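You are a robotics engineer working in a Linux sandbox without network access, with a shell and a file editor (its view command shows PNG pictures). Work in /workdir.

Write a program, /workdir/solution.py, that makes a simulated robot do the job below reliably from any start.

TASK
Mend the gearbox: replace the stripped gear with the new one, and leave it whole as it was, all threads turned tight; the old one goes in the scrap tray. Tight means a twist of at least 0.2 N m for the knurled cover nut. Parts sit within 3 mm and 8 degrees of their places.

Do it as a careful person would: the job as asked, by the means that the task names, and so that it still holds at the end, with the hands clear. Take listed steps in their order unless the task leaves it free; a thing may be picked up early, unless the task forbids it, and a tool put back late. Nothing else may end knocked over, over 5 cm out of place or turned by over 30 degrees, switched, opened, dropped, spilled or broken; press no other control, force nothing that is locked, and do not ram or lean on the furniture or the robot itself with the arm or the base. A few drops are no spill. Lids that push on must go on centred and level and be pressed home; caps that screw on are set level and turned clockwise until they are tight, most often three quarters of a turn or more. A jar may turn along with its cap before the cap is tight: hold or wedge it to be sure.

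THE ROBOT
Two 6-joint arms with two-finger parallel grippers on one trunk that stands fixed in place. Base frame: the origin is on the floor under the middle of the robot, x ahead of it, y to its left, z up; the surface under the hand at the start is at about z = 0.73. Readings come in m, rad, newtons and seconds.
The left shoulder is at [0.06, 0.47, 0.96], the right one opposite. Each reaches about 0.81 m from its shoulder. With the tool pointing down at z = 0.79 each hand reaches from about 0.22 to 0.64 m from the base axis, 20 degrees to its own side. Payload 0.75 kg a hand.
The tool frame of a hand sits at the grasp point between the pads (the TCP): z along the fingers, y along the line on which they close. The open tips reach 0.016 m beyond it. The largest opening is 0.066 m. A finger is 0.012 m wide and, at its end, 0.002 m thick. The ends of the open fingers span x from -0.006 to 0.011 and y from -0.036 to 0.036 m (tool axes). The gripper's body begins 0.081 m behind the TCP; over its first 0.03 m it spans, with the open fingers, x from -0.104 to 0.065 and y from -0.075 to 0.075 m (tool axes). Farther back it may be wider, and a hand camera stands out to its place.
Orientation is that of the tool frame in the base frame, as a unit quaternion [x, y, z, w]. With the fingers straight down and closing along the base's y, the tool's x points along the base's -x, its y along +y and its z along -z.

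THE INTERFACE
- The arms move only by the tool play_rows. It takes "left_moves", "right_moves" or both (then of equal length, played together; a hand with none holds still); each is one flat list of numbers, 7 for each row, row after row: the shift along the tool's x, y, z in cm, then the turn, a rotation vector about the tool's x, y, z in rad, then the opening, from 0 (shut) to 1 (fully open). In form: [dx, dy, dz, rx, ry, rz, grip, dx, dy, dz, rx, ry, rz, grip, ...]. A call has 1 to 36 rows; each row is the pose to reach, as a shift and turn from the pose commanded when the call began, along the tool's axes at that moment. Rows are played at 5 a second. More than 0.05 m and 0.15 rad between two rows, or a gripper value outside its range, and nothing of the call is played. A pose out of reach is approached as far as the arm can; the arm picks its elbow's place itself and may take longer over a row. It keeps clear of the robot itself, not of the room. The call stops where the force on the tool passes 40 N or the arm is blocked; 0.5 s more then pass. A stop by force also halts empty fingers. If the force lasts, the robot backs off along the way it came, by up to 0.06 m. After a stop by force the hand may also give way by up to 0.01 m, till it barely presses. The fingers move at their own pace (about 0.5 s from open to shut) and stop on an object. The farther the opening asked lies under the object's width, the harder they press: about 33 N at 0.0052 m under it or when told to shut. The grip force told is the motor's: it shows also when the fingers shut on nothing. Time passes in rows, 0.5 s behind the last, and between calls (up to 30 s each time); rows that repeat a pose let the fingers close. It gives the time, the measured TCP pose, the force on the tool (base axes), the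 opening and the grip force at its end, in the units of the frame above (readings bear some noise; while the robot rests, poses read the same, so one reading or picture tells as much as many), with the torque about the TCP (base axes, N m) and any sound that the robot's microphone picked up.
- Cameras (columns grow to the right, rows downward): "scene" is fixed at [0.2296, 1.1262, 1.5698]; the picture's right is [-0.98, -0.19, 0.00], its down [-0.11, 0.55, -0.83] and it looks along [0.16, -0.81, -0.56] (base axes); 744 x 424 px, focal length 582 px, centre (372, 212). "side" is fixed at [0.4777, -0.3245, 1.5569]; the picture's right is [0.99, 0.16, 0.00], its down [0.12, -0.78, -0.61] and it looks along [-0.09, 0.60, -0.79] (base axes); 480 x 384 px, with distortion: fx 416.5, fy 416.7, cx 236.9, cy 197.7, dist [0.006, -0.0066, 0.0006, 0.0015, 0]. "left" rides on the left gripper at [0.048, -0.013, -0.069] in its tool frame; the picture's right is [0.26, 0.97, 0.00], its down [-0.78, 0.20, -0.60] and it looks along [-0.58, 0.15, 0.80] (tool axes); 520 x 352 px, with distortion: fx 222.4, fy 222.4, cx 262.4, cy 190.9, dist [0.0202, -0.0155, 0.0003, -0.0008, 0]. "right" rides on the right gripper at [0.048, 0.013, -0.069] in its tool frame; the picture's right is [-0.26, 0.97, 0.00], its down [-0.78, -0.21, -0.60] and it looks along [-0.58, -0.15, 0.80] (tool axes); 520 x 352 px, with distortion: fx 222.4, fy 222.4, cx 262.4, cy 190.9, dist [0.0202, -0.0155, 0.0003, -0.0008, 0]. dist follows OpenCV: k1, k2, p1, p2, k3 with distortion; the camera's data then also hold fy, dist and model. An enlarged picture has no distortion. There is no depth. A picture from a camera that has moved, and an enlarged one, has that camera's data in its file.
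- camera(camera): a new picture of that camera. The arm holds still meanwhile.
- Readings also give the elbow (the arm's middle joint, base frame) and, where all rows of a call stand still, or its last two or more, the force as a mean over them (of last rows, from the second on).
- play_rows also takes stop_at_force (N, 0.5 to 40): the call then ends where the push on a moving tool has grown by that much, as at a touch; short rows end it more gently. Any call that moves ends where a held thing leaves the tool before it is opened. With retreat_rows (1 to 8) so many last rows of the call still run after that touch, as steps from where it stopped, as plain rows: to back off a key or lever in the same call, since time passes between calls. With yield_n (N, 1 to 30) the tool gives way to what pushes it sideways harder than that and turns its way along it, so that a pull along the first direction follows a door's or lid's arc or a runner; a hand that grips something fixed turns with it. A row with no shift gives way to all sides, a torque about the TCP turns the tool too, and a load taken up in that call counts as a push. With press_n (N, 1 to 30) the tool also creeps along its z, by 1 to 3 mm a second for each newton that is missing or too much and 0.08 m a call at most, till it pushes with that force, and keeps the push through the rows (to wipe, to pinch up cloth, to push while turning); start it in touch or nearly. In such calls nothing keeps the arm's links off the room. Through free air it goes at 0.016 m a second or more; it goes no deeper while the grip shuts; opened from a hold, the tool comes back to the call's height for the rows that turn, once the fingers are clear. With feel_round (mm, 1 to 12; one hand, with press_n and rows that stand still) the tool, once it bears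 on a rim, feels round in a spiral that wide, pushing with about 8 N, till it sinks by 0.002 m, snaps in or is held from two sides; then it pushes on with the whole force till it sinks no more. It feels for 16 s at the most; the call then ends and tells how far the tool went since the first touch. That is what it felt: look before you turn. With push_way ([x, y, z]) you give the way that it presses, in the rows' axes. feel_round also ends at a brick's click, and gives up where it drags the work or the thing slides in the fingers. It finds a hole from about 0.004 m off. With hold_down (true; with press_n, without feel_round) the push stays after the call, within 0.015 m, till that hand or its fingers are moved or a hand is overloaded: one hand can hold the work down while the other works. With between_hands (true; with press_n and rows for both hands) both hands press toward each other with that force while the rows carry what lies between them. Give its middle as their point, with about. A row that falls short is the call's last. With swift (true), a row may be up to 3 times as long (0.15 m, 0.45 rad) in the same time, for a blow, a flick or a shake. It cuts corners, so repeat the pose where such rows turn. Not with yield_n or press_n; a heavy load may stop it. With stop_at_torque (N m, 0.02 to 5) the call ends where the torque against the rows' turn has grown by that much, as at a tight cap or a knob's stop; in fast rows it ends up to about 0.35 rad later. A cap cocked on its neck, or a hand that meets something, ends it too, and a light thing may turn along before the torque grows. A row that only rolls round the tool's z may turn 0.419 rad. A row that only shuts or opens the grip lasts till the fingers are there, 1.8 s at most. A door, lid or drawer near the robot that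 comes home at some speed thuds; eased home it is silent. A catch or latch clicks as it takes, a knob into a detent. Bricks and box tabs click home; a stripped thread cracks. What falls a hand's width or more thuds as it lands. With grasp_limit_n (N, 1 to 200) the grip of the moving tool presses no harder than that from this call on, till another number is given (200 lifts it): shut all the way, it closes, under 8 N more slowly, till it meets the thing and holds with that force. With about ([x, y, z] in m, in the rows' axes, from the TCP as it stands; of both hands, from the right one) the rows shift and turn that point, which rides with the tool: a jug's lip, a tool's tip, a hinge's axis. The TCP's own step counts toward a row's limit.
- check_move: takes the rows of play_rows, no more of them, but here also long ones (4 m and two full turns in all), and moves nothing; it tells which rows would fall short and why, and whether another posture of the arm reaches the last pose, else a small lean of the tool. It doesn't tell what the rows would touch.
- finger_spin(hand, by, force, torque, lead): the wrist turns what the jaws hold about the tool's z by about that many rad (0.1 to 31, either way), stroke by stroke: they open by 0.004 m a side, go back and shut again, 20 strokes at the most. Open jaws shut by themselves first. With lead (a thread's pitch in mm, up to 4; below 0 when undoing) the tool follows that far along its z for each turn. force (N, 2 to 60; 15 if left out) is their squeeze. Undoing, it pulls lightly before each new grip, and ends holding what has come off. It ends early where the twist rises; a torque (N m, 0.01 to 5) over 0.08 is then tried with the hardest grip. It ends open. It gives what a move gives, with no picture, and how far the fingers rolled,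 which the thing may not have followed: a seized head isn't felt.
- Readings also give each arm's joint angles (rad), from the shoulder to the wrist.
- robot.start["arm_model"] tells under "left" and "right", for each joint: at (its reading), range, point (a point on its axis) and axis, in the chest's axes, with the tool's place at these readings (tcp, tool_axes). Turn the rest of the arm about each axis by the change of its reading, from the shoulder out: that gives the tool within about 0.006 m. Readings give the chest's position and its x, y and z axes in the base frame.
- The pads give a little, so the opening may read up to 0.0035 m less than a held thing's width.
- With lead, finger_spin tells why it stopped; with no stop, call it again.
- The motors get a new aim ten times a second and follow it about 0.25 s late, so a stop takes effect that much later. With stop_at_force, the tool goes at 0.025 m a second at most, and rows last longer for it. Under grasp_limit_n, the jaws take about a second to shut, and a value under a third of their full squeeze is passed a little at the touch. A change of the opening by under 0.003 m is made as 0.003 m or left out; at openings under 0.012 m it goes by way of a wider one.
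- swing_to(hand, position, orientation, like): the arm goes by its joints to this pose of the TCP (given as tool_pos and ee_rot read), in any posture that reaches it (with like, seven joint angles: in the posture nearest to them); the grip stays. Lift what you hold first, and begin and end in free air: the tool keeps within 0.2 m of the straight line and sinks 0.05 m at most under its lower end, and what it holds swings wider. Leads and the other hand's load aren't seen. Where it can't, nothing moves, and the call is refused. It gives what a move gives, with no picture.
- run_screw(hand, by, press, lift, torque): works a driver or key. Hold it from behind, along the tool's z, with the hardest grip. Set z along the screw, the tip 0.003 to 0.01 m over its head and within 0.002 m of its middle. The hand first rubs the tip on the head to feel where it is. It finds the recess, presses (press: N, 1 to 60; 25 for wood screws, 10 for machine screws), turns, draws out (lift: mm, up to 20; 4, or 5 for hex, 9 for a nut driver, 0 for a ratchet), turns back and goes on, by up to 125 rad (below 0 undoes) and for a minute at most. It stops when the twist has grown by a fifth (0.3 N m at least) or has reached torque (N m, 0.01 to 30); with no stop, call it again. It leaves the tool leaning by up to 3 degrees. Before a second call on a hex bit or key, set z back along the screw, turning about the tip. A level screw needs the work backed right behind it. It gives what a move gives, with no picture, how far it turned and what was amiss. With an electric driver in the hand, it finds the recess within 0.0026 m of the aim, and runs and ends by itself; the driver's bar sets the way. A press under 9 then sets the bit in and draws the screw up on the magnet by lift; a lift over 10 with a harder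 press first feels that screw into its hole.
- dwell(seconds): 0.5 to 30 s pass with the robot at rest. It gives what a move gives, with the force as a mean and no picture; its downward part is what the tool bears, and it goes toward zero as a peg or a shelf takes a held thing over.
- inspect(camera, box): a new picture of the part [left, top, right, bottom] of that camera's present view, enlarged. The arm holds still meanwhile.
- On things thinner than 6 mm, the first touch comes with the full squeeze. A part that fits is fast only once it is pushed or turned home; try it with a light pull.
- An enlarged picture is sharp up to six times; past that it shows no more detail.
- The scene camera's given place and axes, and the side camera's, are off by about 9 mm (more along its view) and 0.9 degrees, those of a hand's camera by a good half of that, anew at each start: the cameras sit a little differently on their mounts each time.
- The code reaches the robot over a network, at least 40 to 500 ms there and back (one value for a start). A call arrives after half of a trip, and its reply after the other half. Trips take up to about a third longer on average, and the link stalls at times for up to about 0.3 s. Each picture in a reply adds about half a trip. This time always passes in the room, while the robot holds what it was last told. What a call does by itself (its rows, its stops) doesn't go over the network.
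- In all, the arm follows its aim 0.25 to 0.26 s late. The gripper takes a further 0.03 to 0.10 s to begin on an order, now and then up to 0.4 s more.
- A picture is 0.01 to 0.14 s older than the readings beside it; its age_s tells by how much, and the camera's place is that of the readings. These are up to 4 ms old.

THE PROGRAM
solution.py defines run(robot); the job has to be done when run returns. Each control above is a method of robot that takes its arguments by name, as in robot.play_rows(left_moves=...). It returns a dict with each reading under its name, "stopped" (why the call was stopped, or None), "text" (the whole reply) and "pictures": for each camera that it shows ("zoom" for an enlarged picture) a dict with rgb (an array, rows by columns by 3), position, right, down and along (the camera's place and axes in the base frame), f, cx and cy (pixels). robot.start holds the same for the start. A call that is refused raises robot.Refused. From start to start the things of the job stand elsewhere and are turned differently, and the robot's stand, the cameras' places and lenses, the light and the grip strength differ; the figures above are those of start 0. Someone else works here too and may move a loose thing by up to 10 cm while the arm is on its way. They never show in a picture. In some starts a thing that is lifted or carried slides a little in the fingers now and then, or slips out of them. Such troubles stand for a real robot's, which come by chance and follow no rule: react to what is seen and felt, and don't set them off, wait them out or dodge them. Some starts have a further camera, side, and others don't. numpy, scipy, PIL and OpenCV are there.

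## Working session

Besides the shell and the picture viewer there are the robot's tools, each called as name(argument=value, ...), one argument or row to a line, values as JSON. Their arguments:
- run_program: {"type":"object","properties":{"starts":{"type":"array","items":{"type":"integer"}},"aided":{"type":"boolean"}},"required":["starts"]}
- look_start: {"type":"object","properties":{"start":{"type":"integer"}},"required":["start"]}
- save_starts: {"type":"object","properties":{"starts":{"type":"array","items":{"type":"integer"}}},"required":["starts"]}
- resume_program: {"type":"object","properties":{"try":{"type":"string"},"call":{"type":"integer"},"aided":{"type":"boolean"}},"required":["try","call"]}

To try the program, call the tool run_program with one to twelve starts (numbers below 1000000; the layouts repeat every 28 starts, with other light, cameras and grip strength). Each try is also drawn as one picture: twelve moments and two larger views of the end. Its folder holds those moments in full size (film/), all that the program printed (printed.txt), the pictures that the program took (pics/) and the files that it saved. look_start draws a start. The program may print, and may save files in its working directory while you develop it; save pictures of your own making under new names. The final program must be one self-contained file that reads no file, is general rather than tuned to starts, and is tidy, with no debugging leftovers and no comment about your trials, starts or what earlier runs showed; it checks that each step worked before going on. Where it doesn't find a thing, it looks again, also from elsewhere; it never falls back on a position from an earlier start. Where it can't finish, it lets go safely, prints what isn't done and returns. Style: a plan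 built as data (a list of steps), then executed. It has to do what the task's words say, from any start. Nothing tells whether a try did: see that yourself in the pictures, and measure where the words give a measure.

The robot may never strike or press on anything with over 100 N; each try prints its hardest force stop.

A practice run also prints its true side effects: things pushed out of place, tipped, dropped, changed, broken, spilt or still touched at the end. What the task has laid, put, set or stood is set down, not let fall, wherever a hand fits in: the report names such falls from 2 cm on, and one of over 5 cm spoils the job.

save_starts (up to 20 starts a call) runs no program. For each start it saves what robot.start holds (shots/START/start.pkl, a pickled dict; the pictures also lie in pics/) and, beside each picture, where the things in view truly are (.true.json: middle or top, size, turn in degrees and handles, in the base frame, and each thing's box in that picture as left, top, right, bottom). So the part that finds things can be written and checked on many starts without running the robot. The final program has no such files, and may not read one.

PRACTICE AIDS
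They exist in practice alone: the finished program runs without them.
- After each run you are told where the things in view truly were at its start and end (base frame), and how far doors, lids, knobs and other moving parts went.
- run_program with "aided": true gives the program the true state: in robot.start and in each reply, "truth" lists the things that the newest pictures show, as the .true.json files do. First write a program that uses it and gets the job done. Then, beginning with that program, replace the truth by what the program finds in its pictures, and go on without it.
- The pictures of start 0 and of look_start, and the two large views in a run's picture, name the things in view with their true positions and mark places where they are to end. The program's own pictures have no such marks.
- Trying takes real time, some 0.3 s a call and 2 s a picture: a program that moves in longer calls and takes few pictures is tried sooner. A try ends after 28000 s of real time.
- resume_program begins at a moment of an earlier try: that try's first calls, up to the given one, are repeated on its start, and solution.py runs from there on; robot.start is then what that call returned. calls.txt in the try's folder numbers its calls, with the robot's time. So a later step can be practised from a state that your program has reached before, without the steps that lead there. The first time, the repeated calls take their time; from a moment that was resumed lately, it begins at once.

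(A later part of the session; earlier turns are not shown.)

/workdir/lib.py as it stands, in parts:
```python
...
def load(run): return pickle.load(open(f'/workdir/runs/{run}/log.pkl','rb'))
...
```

```bash
cd /workdir && cat src/y_dbg.py src/x0.py src/x1.py src/x2.py src/x3.py; cat lib.py
```

```text
import pickle, time, os
np.set_printoptions(precision=4,suppress=True,linewidth=200)
LOG=[]; TXT=[]; SPY=[]
def P(*a):
    TXT.append(f'[{len(LOG)+OFFSET[0]}] '+' '.join(str(x) for x in a))
OFFSET=[0]
def draw(view,shape,T,sc=1.5):
    im=cv2.resize(view.rgb[:,:,::-1],None,fx=sc,fy=sc,interpolation=cv2.INTER_CUBIC)
    if shape is not None:
        for u in (view.shown(shape,T)[1]+.5)*sc-.5:
            cv2.circle(im,tuple(np.round(u*16).astype(int)),13,(0,255,0),-1,cv2.LINE_AA,4)
    return im
def DBG(tag,hand,view,shape,T,q):
    n=len(LOG)+OFFSET[0]
    cv2.imwrite(f'fit_{n:03d}_{tag}.jpg',draw(view,shape,T))
    LOG[-1][3].setdefault('fits',[]).append(dict(tag=tag,q=q,T=T,eye=view.eye,tool=hand.tool,gap=hand.gap,side=hand.side,read=hand.read,blocked=cv2.imencode('.png',view.blocked)[1]))
    P('  fit',tag,f'q={q:.2f}',show(T))
class Spy:
    def __init__(s,robot): s.r=robot; s.start=robot.start; s.Refused=robot.Refused; s.truth={t['name']:t for t in robot.start.get('truth') or []}
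    def __getattr__(s,name):
        if name.startswith('__'): raise AttributeError(name)
        def call(**kw):
            o=getattr(s.r,name)(**kw)
            for t in o.get('truth') or []: s.truth[t['name']]=t
            LOG.append((name,kw,o,{})); s.last=o
            extra={k:v for k,v in o.items() if not k.startswith(('left_','right_','chest','text','pictures','truth','left joints allow','right joints allow')) and k!='t' and v is not None and 'of its own' not in k}
            if extra: P('!!',extra)
            return o
        return call
def finish(robot):
    out=[]
    for name,kw,o,x in LOG:
        o=dict(o)
        if o.get('pictures'):
            o['pictures']={k:{**p,'rgb':cv2.imencode('.png',p['rgb'])[1]} for k,p in o['pictures'].items()}
        out.append((name,kw,o,x))
    pickle.dump(dict(start=robot.start,log=out,offset=OFFSET[0]),open('log.pkl','wb'))
    open('log.txt','w').write('\n'.join(TXT)+'\n')
class Pk(pickle.Pickler):
    def persistent_id(s,o):
        if isinstance(o,Spy): return 'robot'
        if isinstance(o,type) and o.__name__ in ('Hand','Shape','Part','Job','Thing'): return 'class:'+o.__name__
class Upk(pickle.Unpickler):
    def persistent_load(s,i): return SPY[0] if i=='robot' else globals()[i[6:]]
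def snap(name,state):
    n=len(LOG)+OFFSET[0]
    with open(f'snap_{name}.pkl','wb') as f: Pk(f).dump((n,state))
    P('SNAP',name,n)
def unsnap(path):
    n,state=Upk(open(path,'rb')).load(); OFFSET[0]=n
    return state
def run(robot):
    spy=Spy(robot); SPY.append(spy)
    try: work(spy)
    except Exception:
        import traceback; P(traceback.format_exc()); print(traceback.format_exc()[-600:])
    finally: finish(robot)
def tp(t): return flat(t['centre'][0],t['centre'][1],t['foot_top_z'][0],np.radians(t['yaw']))
def show(T): return f'{np.round(T[:3,3]*1e3,1)} yaw {np.degrees(heading(T)):.1f} tilt {np.degrees(min(tilt(T),np.pi-tilt(T))):.1f}'
def TR(*names):
    for n,t in SPY[0].truth.items():
        if any(k in n for k in names): P('   truth',n,t.get('centre'),t.get('yaw'),t.get('tilt'),t.get('foot_top_z'))
class Part:
    def __init__(s,shape,T): s.shape=shape; s.pose=T; s.grip=None
def phases(shape,step=3*DEG):
    n=int(round(shape.period/step)); return wrap(np.arange(n)*shape.period/n,shape.period)
def over(T,z,yaw,x=0):
    return pose(down(yaw),apply(T,[0,0,z*MM]))@flat(x=-x*MM)
def gallery(L,T,shape,z,tag,yaws=(2.2,0.7,-0.7,-2.2)):
    for y in yaws:
        L.go(over(T,z,y,-8)); L.look(shape,T,4*MM,phases(shape) if shape.period<1 else (0,),tag=tag)
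def pick(L,part,z,yaw,gap,force,lift,tag,x=2.5):
    L.jaws(gap*MM)
    L.go(over(part.pose,z+lift,yaw,x))
    L.go(over(part.pose,z+12,yaw,x),0.02)
    part.pose,q=L.look(part.shape,part.pose,3*MM,phases(part.shape) if part.shape.period<1 else (0,),rise=0.5*MM,tag=tag)
    G=over(part.pose,z,yaw,x)
    L.go(G,0.01); L.settle(G,0.7*MM); P('at',show(inv(G)@L.tool))
    L.jaws(0,force); P('gap',L.gap,show(inv(G)@L.tool))
    part.grip=inv(L.tool)@part.pose; L.load=part
    for h in (lift/3,lift*2/3,lift):
        r=L.go(flat(z=h*MM)@G,0.006,free=False); P('lift',h,show(inv(G)@L.tool),L.gap,r['left_force'])
    inhand(L,tag)
def inhand(L,tag):
    part=L.load; T=L.tool@part.grip
    view=L.view(apply(T,part.shape.points),4*MM,held=True)
    T2,q=view.locate(part.shape,[T@flat(yaw=a) for a in (phases(part.shape) if part.shape.period<1 else (0,))],3*MM,(2*MM,2*MM,0.05,0.1))
    DBG(tag+'held',L,view,part.shape,T2,q); P('moved',show(inv(T)@T2))
    if q>0.35: part.grip=inv(L.tool)@T2
    P('grip',show(part.grip),turn_vector(down(0)@part.grip[:3,:3]@turn([0,0,-heading(pose(down(0))@part.grip)]))/DEG)
def put(L,xy,floor,gap):
    part=L.load; T=flat(*xy,floor,heading(L.tool@part.grip)); G=T@inv(part.grip)
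    L.go(pose(G[:3,:3],[*G[:2,3],L.tool[2,3]]))
    L.go(flat(z=6*MM)@G,0.02); r=L.go(flat(z=-2*MM)@G,0.003,free=False); P('put',show(inv(T)@L.tool@part.grip),r['left_force'])
    part.pose=levelled(L.tool@part.grip); part.pose[2,3]=floor
    L.jaws(gap*MM); L.load=None
    L.go(flat(z=0.03)@L.tool,0.01); L.jaws(OPEN)
class Part:
    def __init__(s,shape,T): s.shape=shape; s.pose=T; s.grip=None
def phases(shape,step=3*DEG):
    n=int(round(shape.period/step)); return wrap(np.arange(n)*shape.period/n,shape.period)
def over(T,z,yaw,x=0):
    return pose(down(yaw),apply(T,[0,0,z*MM]))@flat(x=-x*MM)
def gallery(L,T,shape,z,tag,yaws=(2.2,0.7,-0.7,-2.2)):
    for y in yaws:
        L.go(over(T,z,y,-8)); L.look(shape,T,4*MM,phases(shape) if shape.period<1 else (0,),tag=tag)
def pick(L,part,z,yaw,gap,force,lift,tag,x=2.5):
    L.jaws(gap*MM)
    L.go(over(part.pose,z+lift,yaw,x))
    L.go(over(part.pose,z+12,yaw,x),0.02)
    part.pose,q=L.look(part.shape,part.pose,3*MM,phases(part.shape) if part.shape.period<1 else (0,),rise=0.5*MM,tag=tag)
    G=over(part.pose,z,yaw,x)
    L.go(G,0.01); L.settle(G,0.7*MM); P('at',show(inv(G)@L.tool))
    L.jaws(0,force); P('gap',L.gap,show(inv(G)@L.tool))
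    part.grip=inv(L.tool)@part.pose; L.load=part
    for h in (lift/3,lift*2/3,lift):
        r=L.go(flat(z=h*MM)@G,0.006,free=False); P('lift',h,show(inv(G)@L.tool),L.gap,r['left_force'])
    inhand(L,tag)
def inhand(L,tag):
    part=L.load; T=L.tool@part.grip
    view=L.view(apply(T,part.shape.points),4*MM,held=True)
    T2,q=view.locate(part.shape,[T@flat(yaw=a) for a in (phases(part.shape) if part.shape.period<1 else (0,))],3*MM,(2*MM,2*MM,0.05,0.1))
    DBG(tag+'held',L,view,part.shape,T2,q); P('moved',show(inv(T)@T2))
    if q>0.35: part.grip=inv(L.tool)@T2
    P('grip',show(part.grip),turn_vector(down(0)@part.grip[:3,:3]@turn([0,0,-heading(pose(down(0))@part.grip)]))/DEG)
def put(L,xy,floor,gap):
    part=L.load; T=flat(*xy,floor,heading(L.tool@part.grip)); G=T@inv(part.grip)
    L.go(pose(G[:3,:3],[*G[:2,3],L.tool[2,3]]))
    L.go(flat(z=6*MM)@G,0.02); r=L.go(flat(z=-2*MM)@G,0.003,free=False); P('put',show(inv(T)@L.tool@part.grip),r['left_force'])
    part.pose=levelled(L.tool@part.grip); part.pose[2,3]=floor
    L.jaws(gap*MM); L.load=None
    L.go(flat(z=0.03)@L.tool,0.01); L.jaws(OPEN)
def work(robot):
    L=Hand(robot,'left'); Rr=Hand(robot,'right')
    Rr.go(pose(down(0),[0.28,-0.42,1.05]))
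    H=tp(robot.truth['gearbox housing']); house=housing_shape(('middle','output','cover','nut'))
    L.go(over(H,170,0)); L.calibrate()
    H,q=L.look(house,H,0.02,(0,-.07,.07),rise=5*MM,tag='H')
    L.go(over(H,125,0)); S=[]
    for r in (2,0,-2):
        L.roll_to(r); H,q=L.look(house,H,4*MM,tag='H'); S.append((L.read,inv(L.tool)@H))
    L.true_up(S); H=levelled(L.tool@S[-1][1]); P(show(L.flange))
    L.jaws(0.036); turned=0
    for k in range(8):
        L.roll_to(-2.6); yaw=heading(L.tool)+np.pi
        T=over(H,92+turned/2/np.pi,yaw)
        L.settle(T,0.8*MM,tries=3); L.jaws(0,15 if k==0 else 8)
        path=[L.q]
        for t in np.arange(1,37)/36: path.append(L.solve(L.as_read(flat(z=t*0.8*MM)@T@flat(yaw=-5.1*t)),path[-1]))
        L.send([L.forward(q+L.sag)[0] for q in path[1:]]); turned+=5.1
        if k<7: L.jaws(0.036)
    nut=Part(nut_shape(),H@flat(z=0.0785)); nut.grip=inv(L.tool)@nut.pose; L.load=nut
    L.go(flat(z=0.03)@L.tool,0.01); L.roll_to(0.6); inhand(L,'nut')
    floor=H[2,3]
    put(L,(0.34,0.39),floor,36); L.go(over(nut.pose,60,0)); gallery(L,nut.pose,nut.shape,45,'nut')
    L.go(over(nut.pose,140,0))
    snap('cover',(L,Rr,H,nut))
    house=housing_shape(('middle','output','cover'))
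    gallery(L,H,house,125,'Hc',(0,-0.5))
    H,q=L.look(house,H,3*MM,tag='H')
    cover=Part(cover_shape(),H@flat(z=0.064)); yaw=wrap(heading(H),np.pi)
    pick(L,cover,17,yaw,50,12,36,'cover')
    L.go(pose(down(np.pi/2),L.tool[:3,3]+[0,0,0.01]))
    put(L,(0.52,0.32),floor,50); gallery(L,cover.pose,cover.shape,80,'cover')
    L.go(over(cover.pose,140,0))
    snap('output',(L,Rr,H,nut,cover))
    house=housing_shape(('middle','output')); yaw=wrap(heading(H)+np.pi/2,np.pi)
    gallery(L,H,house,125,'Ho'); L.go(over(H,125,yaw))
    H,q=L.look(house,H,3*MM,tag='H')
    out=Part(output_gear_shape(),H@flat(SHAFT_X*MM,0,0.037))
    pick(L,out,35,yaw,24,12,54,'output')
    put(L,(0.43,0.41),floor,24); gallery(L,out.pose,out.shape,60,'output')
    L.go(over(out.pose,140,0))
    snap('old',(L,Rr,H,nut,cover,out))
    house=housing_shape(('middle',))
    gallery(L,H,house,125,'Hm'); L.go(over(H,125,yaw))
    H,q=L.look(house,H,3*MM,tag='H')
    old=Part(middle_gear_shape(),H@flat(0,0,0.037))
    pick(L,old,35.5,yaw,24,12,54,'old')
    put(L,(0.50,0.14),floor,24); gallery(L,old.pose,old.shape,60,'old',(0,1.5))
    L.go(over(old.pose,140,0))
    house=housing_shape(())
    gallery(L,H,house,125,'Hb'); L.go(over(H,125,yaw))
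    H,q=L.look(house,H,3*MM,tag='H')
    snap('bare',(L,Rr,H,nut,cover,out,old))
    TR('')
def err(L,T): return show(inv(T)@L.tool@L.load.grip)
def insert(L,H,house,x,tip,seat,phase,yaw,tag,stops):
    part=L.load
    def goal(z):
        T=H@flat(x*MM,0,z*MM,phase)
        k=round(wrap(yaw+np.pi-heading(T@inv(part.grip)))/part.shape.period)
        return T@flat(yaw=k*part.shape.period)
    G=lambda z:goal(z)@inv(part.grip)
    L.go(pose(G(0)[:3,:3],[*L.tool[:2,3],G(tip+20)[2,3]]))
    L.go(G(tip+15)@flat(x=0.03))
    H,q=L.look(house,H,4*MM,tag='H')
    L.go(G(tip+5),0.02); inhand(L,tag)
    H,q=L.look(house,H,1*MM,rise=0.5*MM,tag='H')
    L.settle(G(tip+2.5),0.4*MM,1*MM,6); P('hover',err(L,goal(0)))
    for z in stops:
        r=L.go(G(z),0.004,free=False); P('down',z,err(L,goal(0)),r['left_force'],L.gap)
        got=(inv(goal(0))@L.tool@part.grip)[2,3]/MM
        if got>max(z,seat)+4:
            P('BLOCKED'); inhand(L,tag); TR(tag); return H,False
    inhand(L,tag); P('seated',err(L,goal(0))); TR(tag,'housing')
    part.pose=goal(seat)
    return H,True
def release(L,gap):
    L.jaws(gap*MM); L.load=None; L.go(flat(z=0.03)@L.tool,0.01); L.jaws(OPEN)
def work(robot):
    L,Rr,H,nut,cover,out,old=unsnap('/workdir/runs/011_start0/snap_bare.pkl')
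    nut.shape=nut_shape(); out.shape=output_gear_shape()
    house=housing_shape(()); H,q=L.look(house,H,3*MM,tag='H'); yaw=wrap(heading(H)+np.pi/2,np.pi)
    S=motor_pinion_shape(); Pn,q=L.look(S,H@flat(-SHAFT_X*MM,0,0.037),1*MM,phases(S),rise=0.4*MM,tag='pinion')
    phase=7.5*DEG-(heading(Pn)-heading(H))/2
    new=Part(middle_gear_shape(),flat(0.4,0.11,H[2,3]))
    L.go(over(new.pose,130,0.5)); L.go(over(new.pose,90,0.5)); new.pose,q=L.look(new.shape,new.pose,8*MM,phases(new.shape),tag='new')
    pick(L,new,35.5,0.5,24,12,20,'new')
    for k in range(3):
        H,ok=insert(L,H,house,0,82.4,37,phase,yaw,'new',(76,64,49,35))
        if k<2 or not ok:
            G=L.tool
            for h in (18,36,54): r=L.go(flat(z=h*MM)@G,0.006,free=False); P('lift',h,show(inv(G)@L.tool),L.gap,r['left_force'])
            inhand(L,'new')
    if not ok: return
    release(L,24); new.pose,q=L.look(new.shape,new.pose,1*MM,phases(new.shape),tag='new'); P(show(inv(H)@new.pose))
    phase=7.5*DEG-(heading(new.pose)+7.5*DEG-heading(H))/2
    L.go(over(H,130,yaw)); L.go(over(out.pose,130,0)); L.go(over(out.pose,80,0)); out.pose,q=L.look(out.shape,out.pose,4*MM,phases(out.shape),tag='output')
    pick(L,out,35,0,24,12,20,'output')
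    H,ok=insert(L,H,housing_shape(('middle',)),SHAFT_X,70.4,37,phase,yaw,'output',(64,50,35))
    if not ok: return
    release(L,24); out.pose,q=L.look(out.shape,out.pose,1*MM,phases(out.shape),tag='output'); P(show(inv(H)@out.pose))
    snap('gears',(L,Rr,H,nut,cover,out,old,new))
    y=np.pi/2
    L.go(over(H,130,yaw)); L.go(over(cover.pose,130,y)); L.go(over(cover.pose,70,y)); cover.pose,q=L.look(cover.shape,cover.pose,4*MM,tag='cover')
    pick(L,cover,17.5,wrap(heading(cover.pose)-y,np.pi)+y,50,12,20,'cover')
    H,ok=insert(L,H,housing_shape(('middle','output')),0,82.4,64,0,wrap(heading(H),np.pi),'cover',(75,62))
    if not ok: return
    release(L,50); cover.pose,q=L.look(cover.shape,cover.pose,1*MM,tag='cover'); P(show(inv(H)@cover.pose))
    snap('covered',(L,Rr,H,nut,cover,out,old,new))
def work(robot):
    L=Hand(robot,'left'); Rr=Hand(robot,'right')
    for h in (L,Rr):
        try: h.calibrate()
        except Trouble as e: P(e)
    def shot(h):
        v=h.view(apply(h.tool@h.mount,[(-9,-9,1),(9,9,1)]),0); DBG('survey',h,v,None,flat(),0)
    home=lambda h,s:h.go(pose(down(0),[0.28,s*0.42,1.05]))
    home(Rr,-1)
    for x,y in ((0.42,0.36),(0.43,0.12)):
        L.go(pose(turn([0,0.3,0])@down(0),[x,y,1.02])); shot(L)
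    home(L,1); robot.camera(camera='scene')
    for x,y in ((0.42,-0.30),(0.43,-0.08)):
        Rr.go(pose(turn([0,0.3,0])@down(0),[x,y,1.02])); shot(Rr)
import pickle,time,sys,os,glob
src=''.join(open('/workdir/src/'+f).read() for f in ('a_geometry.py','b_shape.py','c_parts.py','d_view.py','e_arm.py','y_dbg.py'))
exec(src)
from mont import montage
def load(run): return pickle.load(open(f'/workdir/runs/{run}/log.pkl','rb'))
def fits(run,tags=None):
    d=load(run); out=[]
    for i,(n,kw,o,x) in enumerate(d['log']):
        for f in x.get('fits',[]):
            if tags is None or f['tag'] in tags.split(','):
                p=dict(list(o['pictures'].values())[0]); p['rgb']=cv2.imdecode(p['rgb'],1)
                v=View(p,f['eye']); v.blocked=cv2.imdecode(f['blocked'],0)
                out.append(dict(f,view=v,n=i+1+d['offset'],truth={t['name']:t for t in o.get('truth') or []}))
    return out
def joint(make,par,F,Ts,its=4):
    """fit dimensions, poses free"""
    par=dict(par); names=list(par)
    for it in range(its):
        S=make(**par); A=[];b=[]; qs=[]
        Ss=[make(**{**par,k:par[k]+0.02}) for k in names]
        for i,f in enumerate(F):
            v=f['view']; Ts[i],q=v.refine(S,Ts[i],(.005,.003,.02,.1)); qs.append(q)
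            pts,pix,nrm,g,w=v.shown(S,Ts[i]); off,cl=v.seek(pix,nrm,4 if it<2 else 2)
            eye=apply(inv(Ts[i]),v.eye[:3,3]); all0=apply(Ts[i],S.samples(eye)[:,:3])
            from scipy.spatial import cKDTree
            k=cKDTree(all0).query(pts)[1]
            D=[]
            for S2 in Ss:
                a2=apply(Ts[i],S2.samples(eye)[:,:3])
                d=(a2[k]-pts) if len(a2)==len(all0) else a2[cKDTree(a2).query(pts)[1]]*0
                D.append((d*g).sum(1)/0.02)
            D=np.array(D).T; J=np.c_[g,np.cross(pts-pts.mean(0),g)]
            ww=np.sqrt(w*cl/(1+(off/(2 if it<2 else 1))**2))[:,None]
            J,D,o=J*ww,D*ww,off*ww[:,0]
            Q=np.linalg.qr(J)[0]; A.append(D-Q@(Q.T@D)); b.append(o-Q@(Q.T@o))
        A=np.vstack(A); b=np.concatenate(b); Hs=A.T@A+np.eye(len(names))*1
        x=np.linalg.solve(Hs,A.T@b)
        for k,d in zip(names,x): par[k]+=d
        print(np.round(qs,2),{k:round(float(v),2) for k,v in par.items()},np.round(np.sqrt(np.diag(np.linalg.inv(Hs))),2))
    return par
```

View /workdir/start0/pics/000_scene.png

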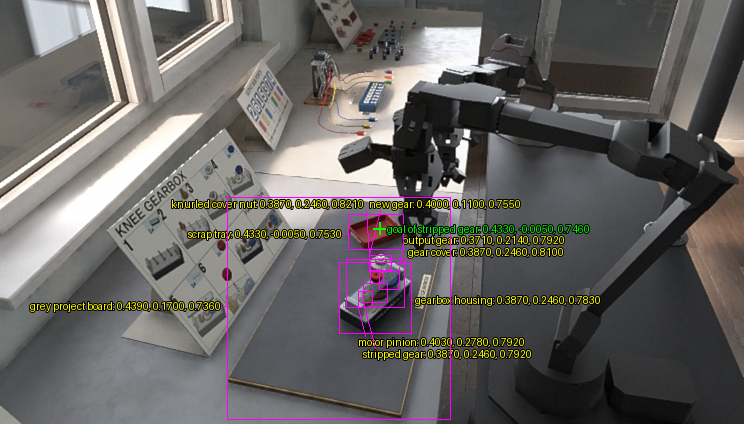

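```bash
cd /workdir && ls runs/ runs/013*/ runs/013_start2/pics; cat runs/013_start2/log.txt; cat shots/0/pics/*scene*.true.json | head -c 3000; ls shots/0 shots/0/pics; cat mont.py; cat starts.txt | head -40
```

```text
runs/:
003_start1
004_start0
005_start0
005_start22
005_start4
006_start0
006_start22
006_start6
006_start9
007_start0
007_start6
008_start6
009_start0
010_start0
011_start0
012_start0
013_start1
013_start11
013_start12
013_start13
013_start16
013_start19
013_start2
013_start23
013_start26
013_start3
013_start5
013_start8

runs/013_start1/:
calls.txt
film
film.png
fit_001_fingers.jpg
fit_002_fingers.jpg
fit_005_survey.jpg
log.pkl
log.txt
pics
printed.txt
solution.py

runs/013_start11/:
calls.txt
film
film.png
fit_001_fingers.jpg
fit_002_fingers.jpg
fit_005_survey.jpg
log.pkl
log.txt
pics
printed.txt
solution.py

runs/013_start12/:
calls.txt
film
film.png
fit_001_fingers.jpg
fit_002_fingers.jpg
fit_005_survey.jpg
log.pkl
log.txt
pics
printed.txt
solution.py

runs/013_start13/:
calls.txt
film
film.png
fit_001_fingers.jpg
fit_002_fingers.jpg
fit_005_survey.jpg
log.pkl
log.txt
pics
printed.txt
solution.py

runs/013_start16/:
calls.txt
film
film.png
fit_001_fingers.jpg
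fit_002_fingers.jpg
fit_005_survey.jpg
log.pkl
log.txt
pics
printed.txt
solution.py

runs/013_start19/:
calls.txt
film
film.png
fit_001_fingers.jpg
fit_002_fingers.jpg
fit_005_survey.jpg
log.pkl
log.txt
pics
printed.txt
solution.py

runs/013_start2/:
calls.txt
film
film.png
fit_001_fingers.jpg
fit_002_fingers.jpg
fit_005_survey.jpg
log.pkl
log.txt
pics
printed.txt
solution.py

runs/013_start2/pics:
000_left.json
000_left.png
000_right.json
000_right.png
000_scene.json
000_scene.png
000_side.json
000_side.png
001_zoom.json
001_zoom.png
002_zoom.json
002_zoom.png
006_zoom.json
006_zoom.png

runs/013_start23/:
calls.txt
film
film.png
fit_001_fingers.jpg
fit_002_fingers.jpg
fit_005_survey.jpg
log.pkl
log.txt
pics
printed.txt
solution.py

runs/013_start26/:
calls.txt
film
film.png
fit_001_fingers.jpg
fit_002_fingers.jpg
fit_005_survey.jpg
log.pkl
log.txt
pics
printed.txt
solution.py

runs/013_start3/:
calls.txt
film
film.png
fit_001_fingers.jpg
fit_002_fingers.jpg
fit_005_survey.jpg
log.pkl
log.txt
pics
printed.txt
solution.py

runs/013_start5/:
calls.txt
film
film.png
fit_001_fingers.jpg
fit_002_fingers.jpg
fit_005_survey.jpg
log.pkl
log.txt
pics
printed.txt
solution.py

runs/013_start8/:
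calls.txt
film
film.png
fit_001_fingers.jpg
fit_002_fingers.jpg
fit_005_survey.jpg
log.pkl
log.txt
pics
printed.txt
solution.py
[1]   fit fingers q=0.41 [  7.5   1.3 -13.8] yaw -0.0 tilt 0.3
[1] the left camera does not show its fingers clearly
[2]   fit fingers q=0.95 [ 3.4 -4.2  9.7] yaw -0.3 tilt 0.8
[5]   fit survey q=0.00 [0. 0. 0.] yaw 0.0 tilt 0.0
[5] Traceback (most recent call last):
  File "solution.py", line 695, in run
    try: work(spy)
         ~~~~^^^^^
  File "solution.py", line 714, in work
    L.go(pose(turn([0,0.3,0])@down(0),[x,y,1.02])); shot(L)
    ~~~~^^^^^^^^^^^^^^^^^^^^^^^^^^^^^^^^^^^^^^^^^^
  File "solution.py", line 572, in go
    return self.glide(self.as_read(T), step, **options)
           ~~~~~~~~~~^^^^^^^^^^^^^^^^^^^^^^^^^^^^^^^^^^
  File "solution.py", line 529, in glide
    raise Trouble(f'the {self.side} hand cannot reach {np.round(goal[:3, 3], 3)}')
<run_path>.Trouble: the left hand cannot reach [0.43 0.12 1.02]

{"time_s": 0.0, "things": [{"name": "gearbox housing", "centre": [0.387, 0.246, 0.783], "size": [0.152, 0.07, 0.082], "yaw": -117.0, "tilt": 0, "foot_top_z": [0.742, 0.824], "box": [339, 262, 411, 333]}, {"name": "gear cover", "centre": [0.387, 0.246, 0.81], "size": [0.148, 0.038, 0.008], "yaw": -117.0, "tilt": 0, "foot_top_z": [0.806, 0.814], "box": [346, 259, 404, 307]}, {"name": "motor pinion", "centre": [0.403, 0.278, 0.792], "size": [0.027, 0.027, 0.026], "yaw": -117.0, "tilt": 0, "foot_top_z": [0.779, 0.805], "box": [358, 291, 372, 307]}, {"name": "new gear", "centre": [0.4, 0.11, 0.755], "size": [0.051, 0.051, 0.026], "yaw": -79.0, "tilt": 0, "foot_top_z": [0.742, 0.768], "box": [369, 255, 391, 271]}, {"name": "output gear", "centre": [0.371, 0.214, 0.792], "size": [0.051, 0.051, 0.026], "yaw": -117.0, "tilt": 0, "foot_top_z":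 [0.779, 0.805], "box": [379, 270, 399, 289]}, {"name": "knurled cover nut", "centre": [0.387, 0.246, 0.821], "size": [0.026, 0.026, 0.015], "yaw": -117.0, "tilt": 0, "foot_top_z": [0.814, 0.829], "box": [370, 270, 383, 283]}, {"name": "stripped gear", "centre": [0.387, 0.246, 0.792], "size": [0.051, 0.051, 0.026], "yaw": -117.0, "tilt": 0, "foot_top_z": [0.779, 0.805], "box": [363, 283, 387, 302]}, {"name": "scrap", "top": [0.433, -0.005, 0.746], "size": [0.079, 0.104], "yaw": 132.0}, {"name": "scrap tray", "centre": [0.433, -0.005, 0.753], "size": [0.085, 0.11, 0.022], "yaw": 132.0, "tilt": 0, "foot_top_z": [0.742, 0.764], "box": [348, 214, 403, 249]}, {"name": "grey project board", "centre": [0.439, 0.17, 0.736], "size": [0.64, 0.32, 0.012], "yaw": -93.0, "tilt": 0, "foot_top_z": [0.73, 0.742], "box": [227, 197, 450, 419]}, {"name": "servo horn pack", "centre": [0.47, 0.62, 0.738], "size": [0.05, 0.036, 0.017], "yaw": -12.0, "tilt": 0, "foot_top_z": [0.73, 0.747]}]}shots/0:
pics
start.pkl

shots/0/pics:
000_left.json
000_left.png
000_left.true.json
000_right.json
000_right.png
000_right.true.json
000_scene.json
000_scene.png
000_scene.true.json
000_side.json
000_side.png
000_side.true.json
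import sys,cv2,numpy as np
def montage(ims,cols,out,labels=None):
    h=max(i.shape[0] for i in ims); w=max(i.shape[1] for i in ims)
    rows=(len(ims)+cols-1)//cols
    M=np.zeros((rows*h,cols*w,3),np.uint8)
    for k,i in enumerate(ims):
        if i.ndim==2: i=cv2.cvtColor(i,cv2.COLOR_GRAY2BGR)
        r,c=divmod(k,cols); M[r*h:r*h+i.shape[0],c*w:c*w+i.shape[1]]=i
        if labels: cv2.putText(M,str(labels[k]),(c*w+4,r*h+16),0,0.55,(0,255,255),1,cv2.LINE_AA)
    cv2.imwrite(out,M)
if __name__=='__main__':
    out=sys.argv[1]; cols=int(sys.argv[2]); sc=float(sys.argv[3]); fs=sys.argv[4:]
    montage([cv2.resize(cv2.imread(f),None,fx=sc,fy=sc,interpolation=cv2.INTER_AREA if sc<1 else cv2.INTER_CUBIC) for f in fs],cols,out,['/'.join(f.split('/')[-3:]).replace('/pics','') for f in fs])
0 ['scene', 'right', 'left', 'side'] L [0.2922, 0.4193, 1.0754] R [0.2847, 0.0453, 0.9657] chest [0.0001, -0.0, 0.96] sh [0.06, 0.47, 0.0] scene [0.2296 1.1262 1.5698]
     gearbox housing [0.387, 0.246, 0.783] [0.152, 0.07, 0.082] -117.0
     gear cover [0.387, 0.246, 0.81] [0.148, 0.038, 0.008] -117.0
     motor pinion [0.403, 0.278, 0.792] [0.027, 0.027, 0.026] -117.0
     new gear [0.4, 0.11, 0.755] [0.051, 0.051, 0.026] -79.0
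     output gear [0.371, 0.214, 0.792] [0.051, 0.051, 0.026] -117.0
     knurled cover nut [0.387, 0.246, 0.821] [0.026, 0.026, 0.015] -117.0
     stripped gear [0.387, 0.246, 0.792] [0.051, 0.051, 0.026] -117.0
     scrap [0.433, -0.005, 0.746] [0.079, 0.104] 132.0
     scrap tray [0.433, -0.005, 0.753] [0.085, 0.11, 0.022] 132.0
     grey project board [0.439, 0.17, 0.736] [0.64, 0.32, 0.012] -93.0
     servo horn pack [0.47, 0.62, 0.738] [0.05, 0.036, 0.017] -12.0
1 ['scene', 'right', 'left', 'side'] L [0.3729, 0.2831, 1.0483] R [0.3517, -0.0157, 0.9667] chest [0.0001, 0.0, 0.9599] sh [0.06, 0.47, 0.0] scene [ 0.0219 -0.3562  1.5472]
     gearbox housing [0.324, 0.142, 0.783] [0.152, 0.07, 0.082] -122.0
     gear cover [0.324, 0.142, 0.81] [0.148, 0.038, 0.008] -122.0
     motor pinion [0.344, 0.173, 0.792] [0.027, 0.027, 0.026] -122.0
     new gear [0.434, 0.201, 0.755] [0.051, 0.051, 0.026] 179.0
     output gear [0.305, 0.112, 0.792] [0.051, 0.051, 0.026] -122.0
     knurled cover nut [0.324, 0.142, 0.821] [0.026, 0.026, 0.015] -122.0
     stripped gear [0.324, 0.142, 0.792] [0.051, 0.051, 0.026] -122.0
     scrap [0.35, -0.052, 0.746] [0.079, 0.104] -86.0
     scrap tray [0.35, -0.052, 0.753] [0.085, 0.11, 0.022] -86.0
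     grey project board [0.397, 0.152, 0.736] [0.64, 0.32, 0.012] -92.0
     gearbox leaflet [0.71, 0.025, 0.863] [0.42, 0.193, 0.265] -89.0
     servo horn pack [0.42, 0.57, 0.738] [0.05, 0.036, 0.017] -12.0
2 ['scene', 'right', 'left', 'side'] L [0.3912, 0.3391, 1.0617] R [0.3441, -0.0738, 0.9671] chest [0.0001, -0.0001, 0.9601] sh [0.06, 0.47, 0.0] scene [-0.0923 -0.4284  1.3343]
     gearbox housing [0.41, 0.143, 0.783] [0.152, 0.07, 0.082] -96.0
     gear cover [0.41, 0.143, 0.81] [0.148, 0.038, 0.008] -96.0
     motor pinion [0.413, 0.179, 0.792] [0.027, 0.027, 0.026] -96.0
     new gear [0.285, 0.19, 0.755] [0.051, 0.051, 0.026] 78.0
     output gear [0.406, 0.107, 0.792] [0.051, 0.051, 0.026] -96.0
     knurled cover nut [0.41, 0.143, 0.821] [0.026, 0.026, 0.015] -96.0
     stripped gear [0.41, 0.143, 0.792] [0.051, 0.051, 0.026] -96.0
     scrap [0.352, -0.115, 0.746] [0.079, 0.104] -92.0
     scrap tray [0.352, -0.115, 0.753] [0.085, 0.11, 0.022] -92.0
     grey project board [0.351, 0.136, 0.736] [0.64, 0.32, 0.012] -92.0
     gearbox leaflet [0.648, 0.165, 0.863] [0.42, 0.193, 0.265] -88.0
     servo horn pack [0.37, 0.62, 0.738] [0.05, 0.036, 0.017] -12.0
3 ['scene', 'right', 'left', 'side'] L [0.3566, 0.2172, 1.0122] R [0.3925, -0.1387, 0.9682] chest [-0.0001, 0.0, 0.96] sh [0.06, 0.47, 0.0] scene [ 0.7426 -0.8035  1.7011]
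     gearbox housing [0.436, 0.083, 0.783] [0.152, 0.07, 0.082] -89.0
```

```bash
cd /workdir && python3 mont.py v/a.png 4 0.75 shots/{0,1,2,3,4,5,6,7}/pics/000_{left,right}.png && python3 - <<'E'
import json,glob,numpy as np
for s in range(28):
    T={}
    for f in glob.glob(f'shots/{s}/pics/*.true.json'):
        for t in json.load(open(f))['things']: T[t['name']]=t
    def g(n):
        t=T.get(n)
        return '   -  ' if t is None else f"({t['centre'][0]:.3f},{t['centre'][1]:+.3f},{t['yaw']:+4.0f})"
    print(s,'H',g('gearbox housing'),'new',g('new gear'),'tray',g('scrap tray'),'board',g('grey project board'),'leaf',g('gearbox leaflet'))
E
```

```text
0 H (0.387,+0.246,-117) new (0.400,+0.110, -79) tray (0.433,-0.005,+132) board (0.439,+0.170, -93) leaf    -  
1 H (0.324,+0.142,-122) new (0.434,+0.201,+179) tray (0.350,-0.052, -86) board (0.397,+0.152, -92) leaf (0.710,+0.025, -89)
2 H (0.410,+0.143, -96) new (0.285,+0.190, +78) tray (0.352,-0.115, -92) board (0.351,+0.136, -92) leaf (0.648,+0.165, -88)
3 H (0.436,+0.083, -89) new (0.518,-0.037,+143) tray (0.590,-0.142,+148) board (0.450,+0.026, -41) leaf (0.749,+0.211, -46)
4 H (0.372,+0.192, -63) new (0.417,+0.034, +45) tray (0.375,-0.112, -91) board (0.367,+0.138, -91) leaf (0.689,-0.021, -89)
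5 H (0.308,+0.145, -97) new (0.282,-0.131,  +7) tray (0.404,-0.036, -66) board (0.336,+0.092, -88) leaf (0.633,+0.236, -89)
6 H (0.425,+0.091, -70) new (0.332,-0.033, -90) tray (0.388,-0.137, -90) board (0.376,+0.113, -90) leaf    -  
7 H (0.411,+0.130,-114) new (0.487,-0.017, -66) tray (0.475,-0.131, -93) board (0.478,+0.119, -93) leaf    -  
8 H (0.334,+0.003, -84) new (0.421,-0.123,-111) tray (0.388,-0.254, -92) board (0.388,-0.004, -92) leaf (0.740,-0.006, -86)
9 H (0.382,+0.111, -44) new (0.365,-0.045, +47) tray (0.431,-0.168, -90) board (0.423,+0.082, -90) leaf    -  
10 H (0.410,+0.145,-133) new (0.312,-0.027, +74) tray (0.321,-0.122, -93) board (0.345,+0.092, -93) leaf    -  
11 H (0.353,+0.141,-133) new (0.350,+0.012,-140) tray (0.332,-0.150, -89) board (0.317,+0.100, -89) leaf (0.639,+0.128, -93)
12 H (0.329,+0.242, -86) new (0.322,+0.055, -55) tray    -   board    -   leaf    -  
13 H (0.477,+0.078,-135) new (0.490,-0.046, +99) tray (0.460,-0.164, -89) board (0.446,+0.086, -89) leaf    -  
14 H (0.340,+0.108, -65) new (0.456,+0.108,+137) tray (0.364,-0.131,-101) board (0.401,+0.110, -90) leaf    -  
15 H (0.417,+0.322, -38) new (0.472,+0.061,+117) tray (0.447,-0.044, -88) board (0.428,+0.205, -88) leaf    -  
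16 H (0.357,-0.054,-139) new (0.438,-0.209, +12) tray (0.411,-0.317, -91) board (0.406,-0.067, -91) leaf (0.721,+0.047,-100)
17 H (0.449,+0.092,-121) new (0.354,-0.044, -86) tray (0.416,-0.145, -86) board (0.388,+0.104, -86) leaf (0.744,-0.041,-103)
18 H (0.421,+0.267,-128) new (0.449,+0.059, +15) tray (0.354,+0.038,  -3) board (0.385,+0.164, -92) leaf    -  
19 H (0.377,+0.237,-111) new (0.390,+0.032,+110) tray (0.362,-0.100, -88) board (0.342,+0.149, -88) leaf (0.669,+0.175, -89)
20 H (0.351,+0.110,-130) new (0.407,-0.018, +77) tray (0.441,-0.127, -91) board (0.388,+0.023, -90) leaf (0.728,+0.030, -92)
21 H (0.368,+0.136, -98) new (0.356,-0.063,+133) tray (0.378,-0.243, -91) board (0.371,+0.007, -91) leaf (0.698,+0.103,-104)
22 H (0.402,+0.206, -89) new (0.382,+0.050, +79) tray (0.330,-0.125, -92) board (0.327,+0.125, -92) leaf (0.676,+0.183, -81)
23 H (0.336,+0.202, -93) new (0.415,+0.002,-114) tray (0.367,-0.138, -86) board (0.341,+0.111, -86) leaf (0.659,+0.066, -91)
24 H (0.384,+0.082,-125) new (0.330,-0.059, +69) tray (0.364,-0.233, -89) board (0.349,+0.017, -89) leaf    -  
25 H (0.337,+0.173,-137) new (0.306,-0.050,-147) tray (0.329,-0.177, -94) board (0.338,+0.073, -94) leaf (0.661,+0.018, -85)
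26 H (0.391,+0.010,-104) new (0.490,-0.116,+103) tray (0.531,-0.003, +48) board (0.480,+0.007, -87) leaf    -  
27 H (0.420,+0.089,-130) new (0.430,-0.086, +51) tray (0.454,-0.200,-166) board (0.442,+0.001, -89) leaf    -  
```

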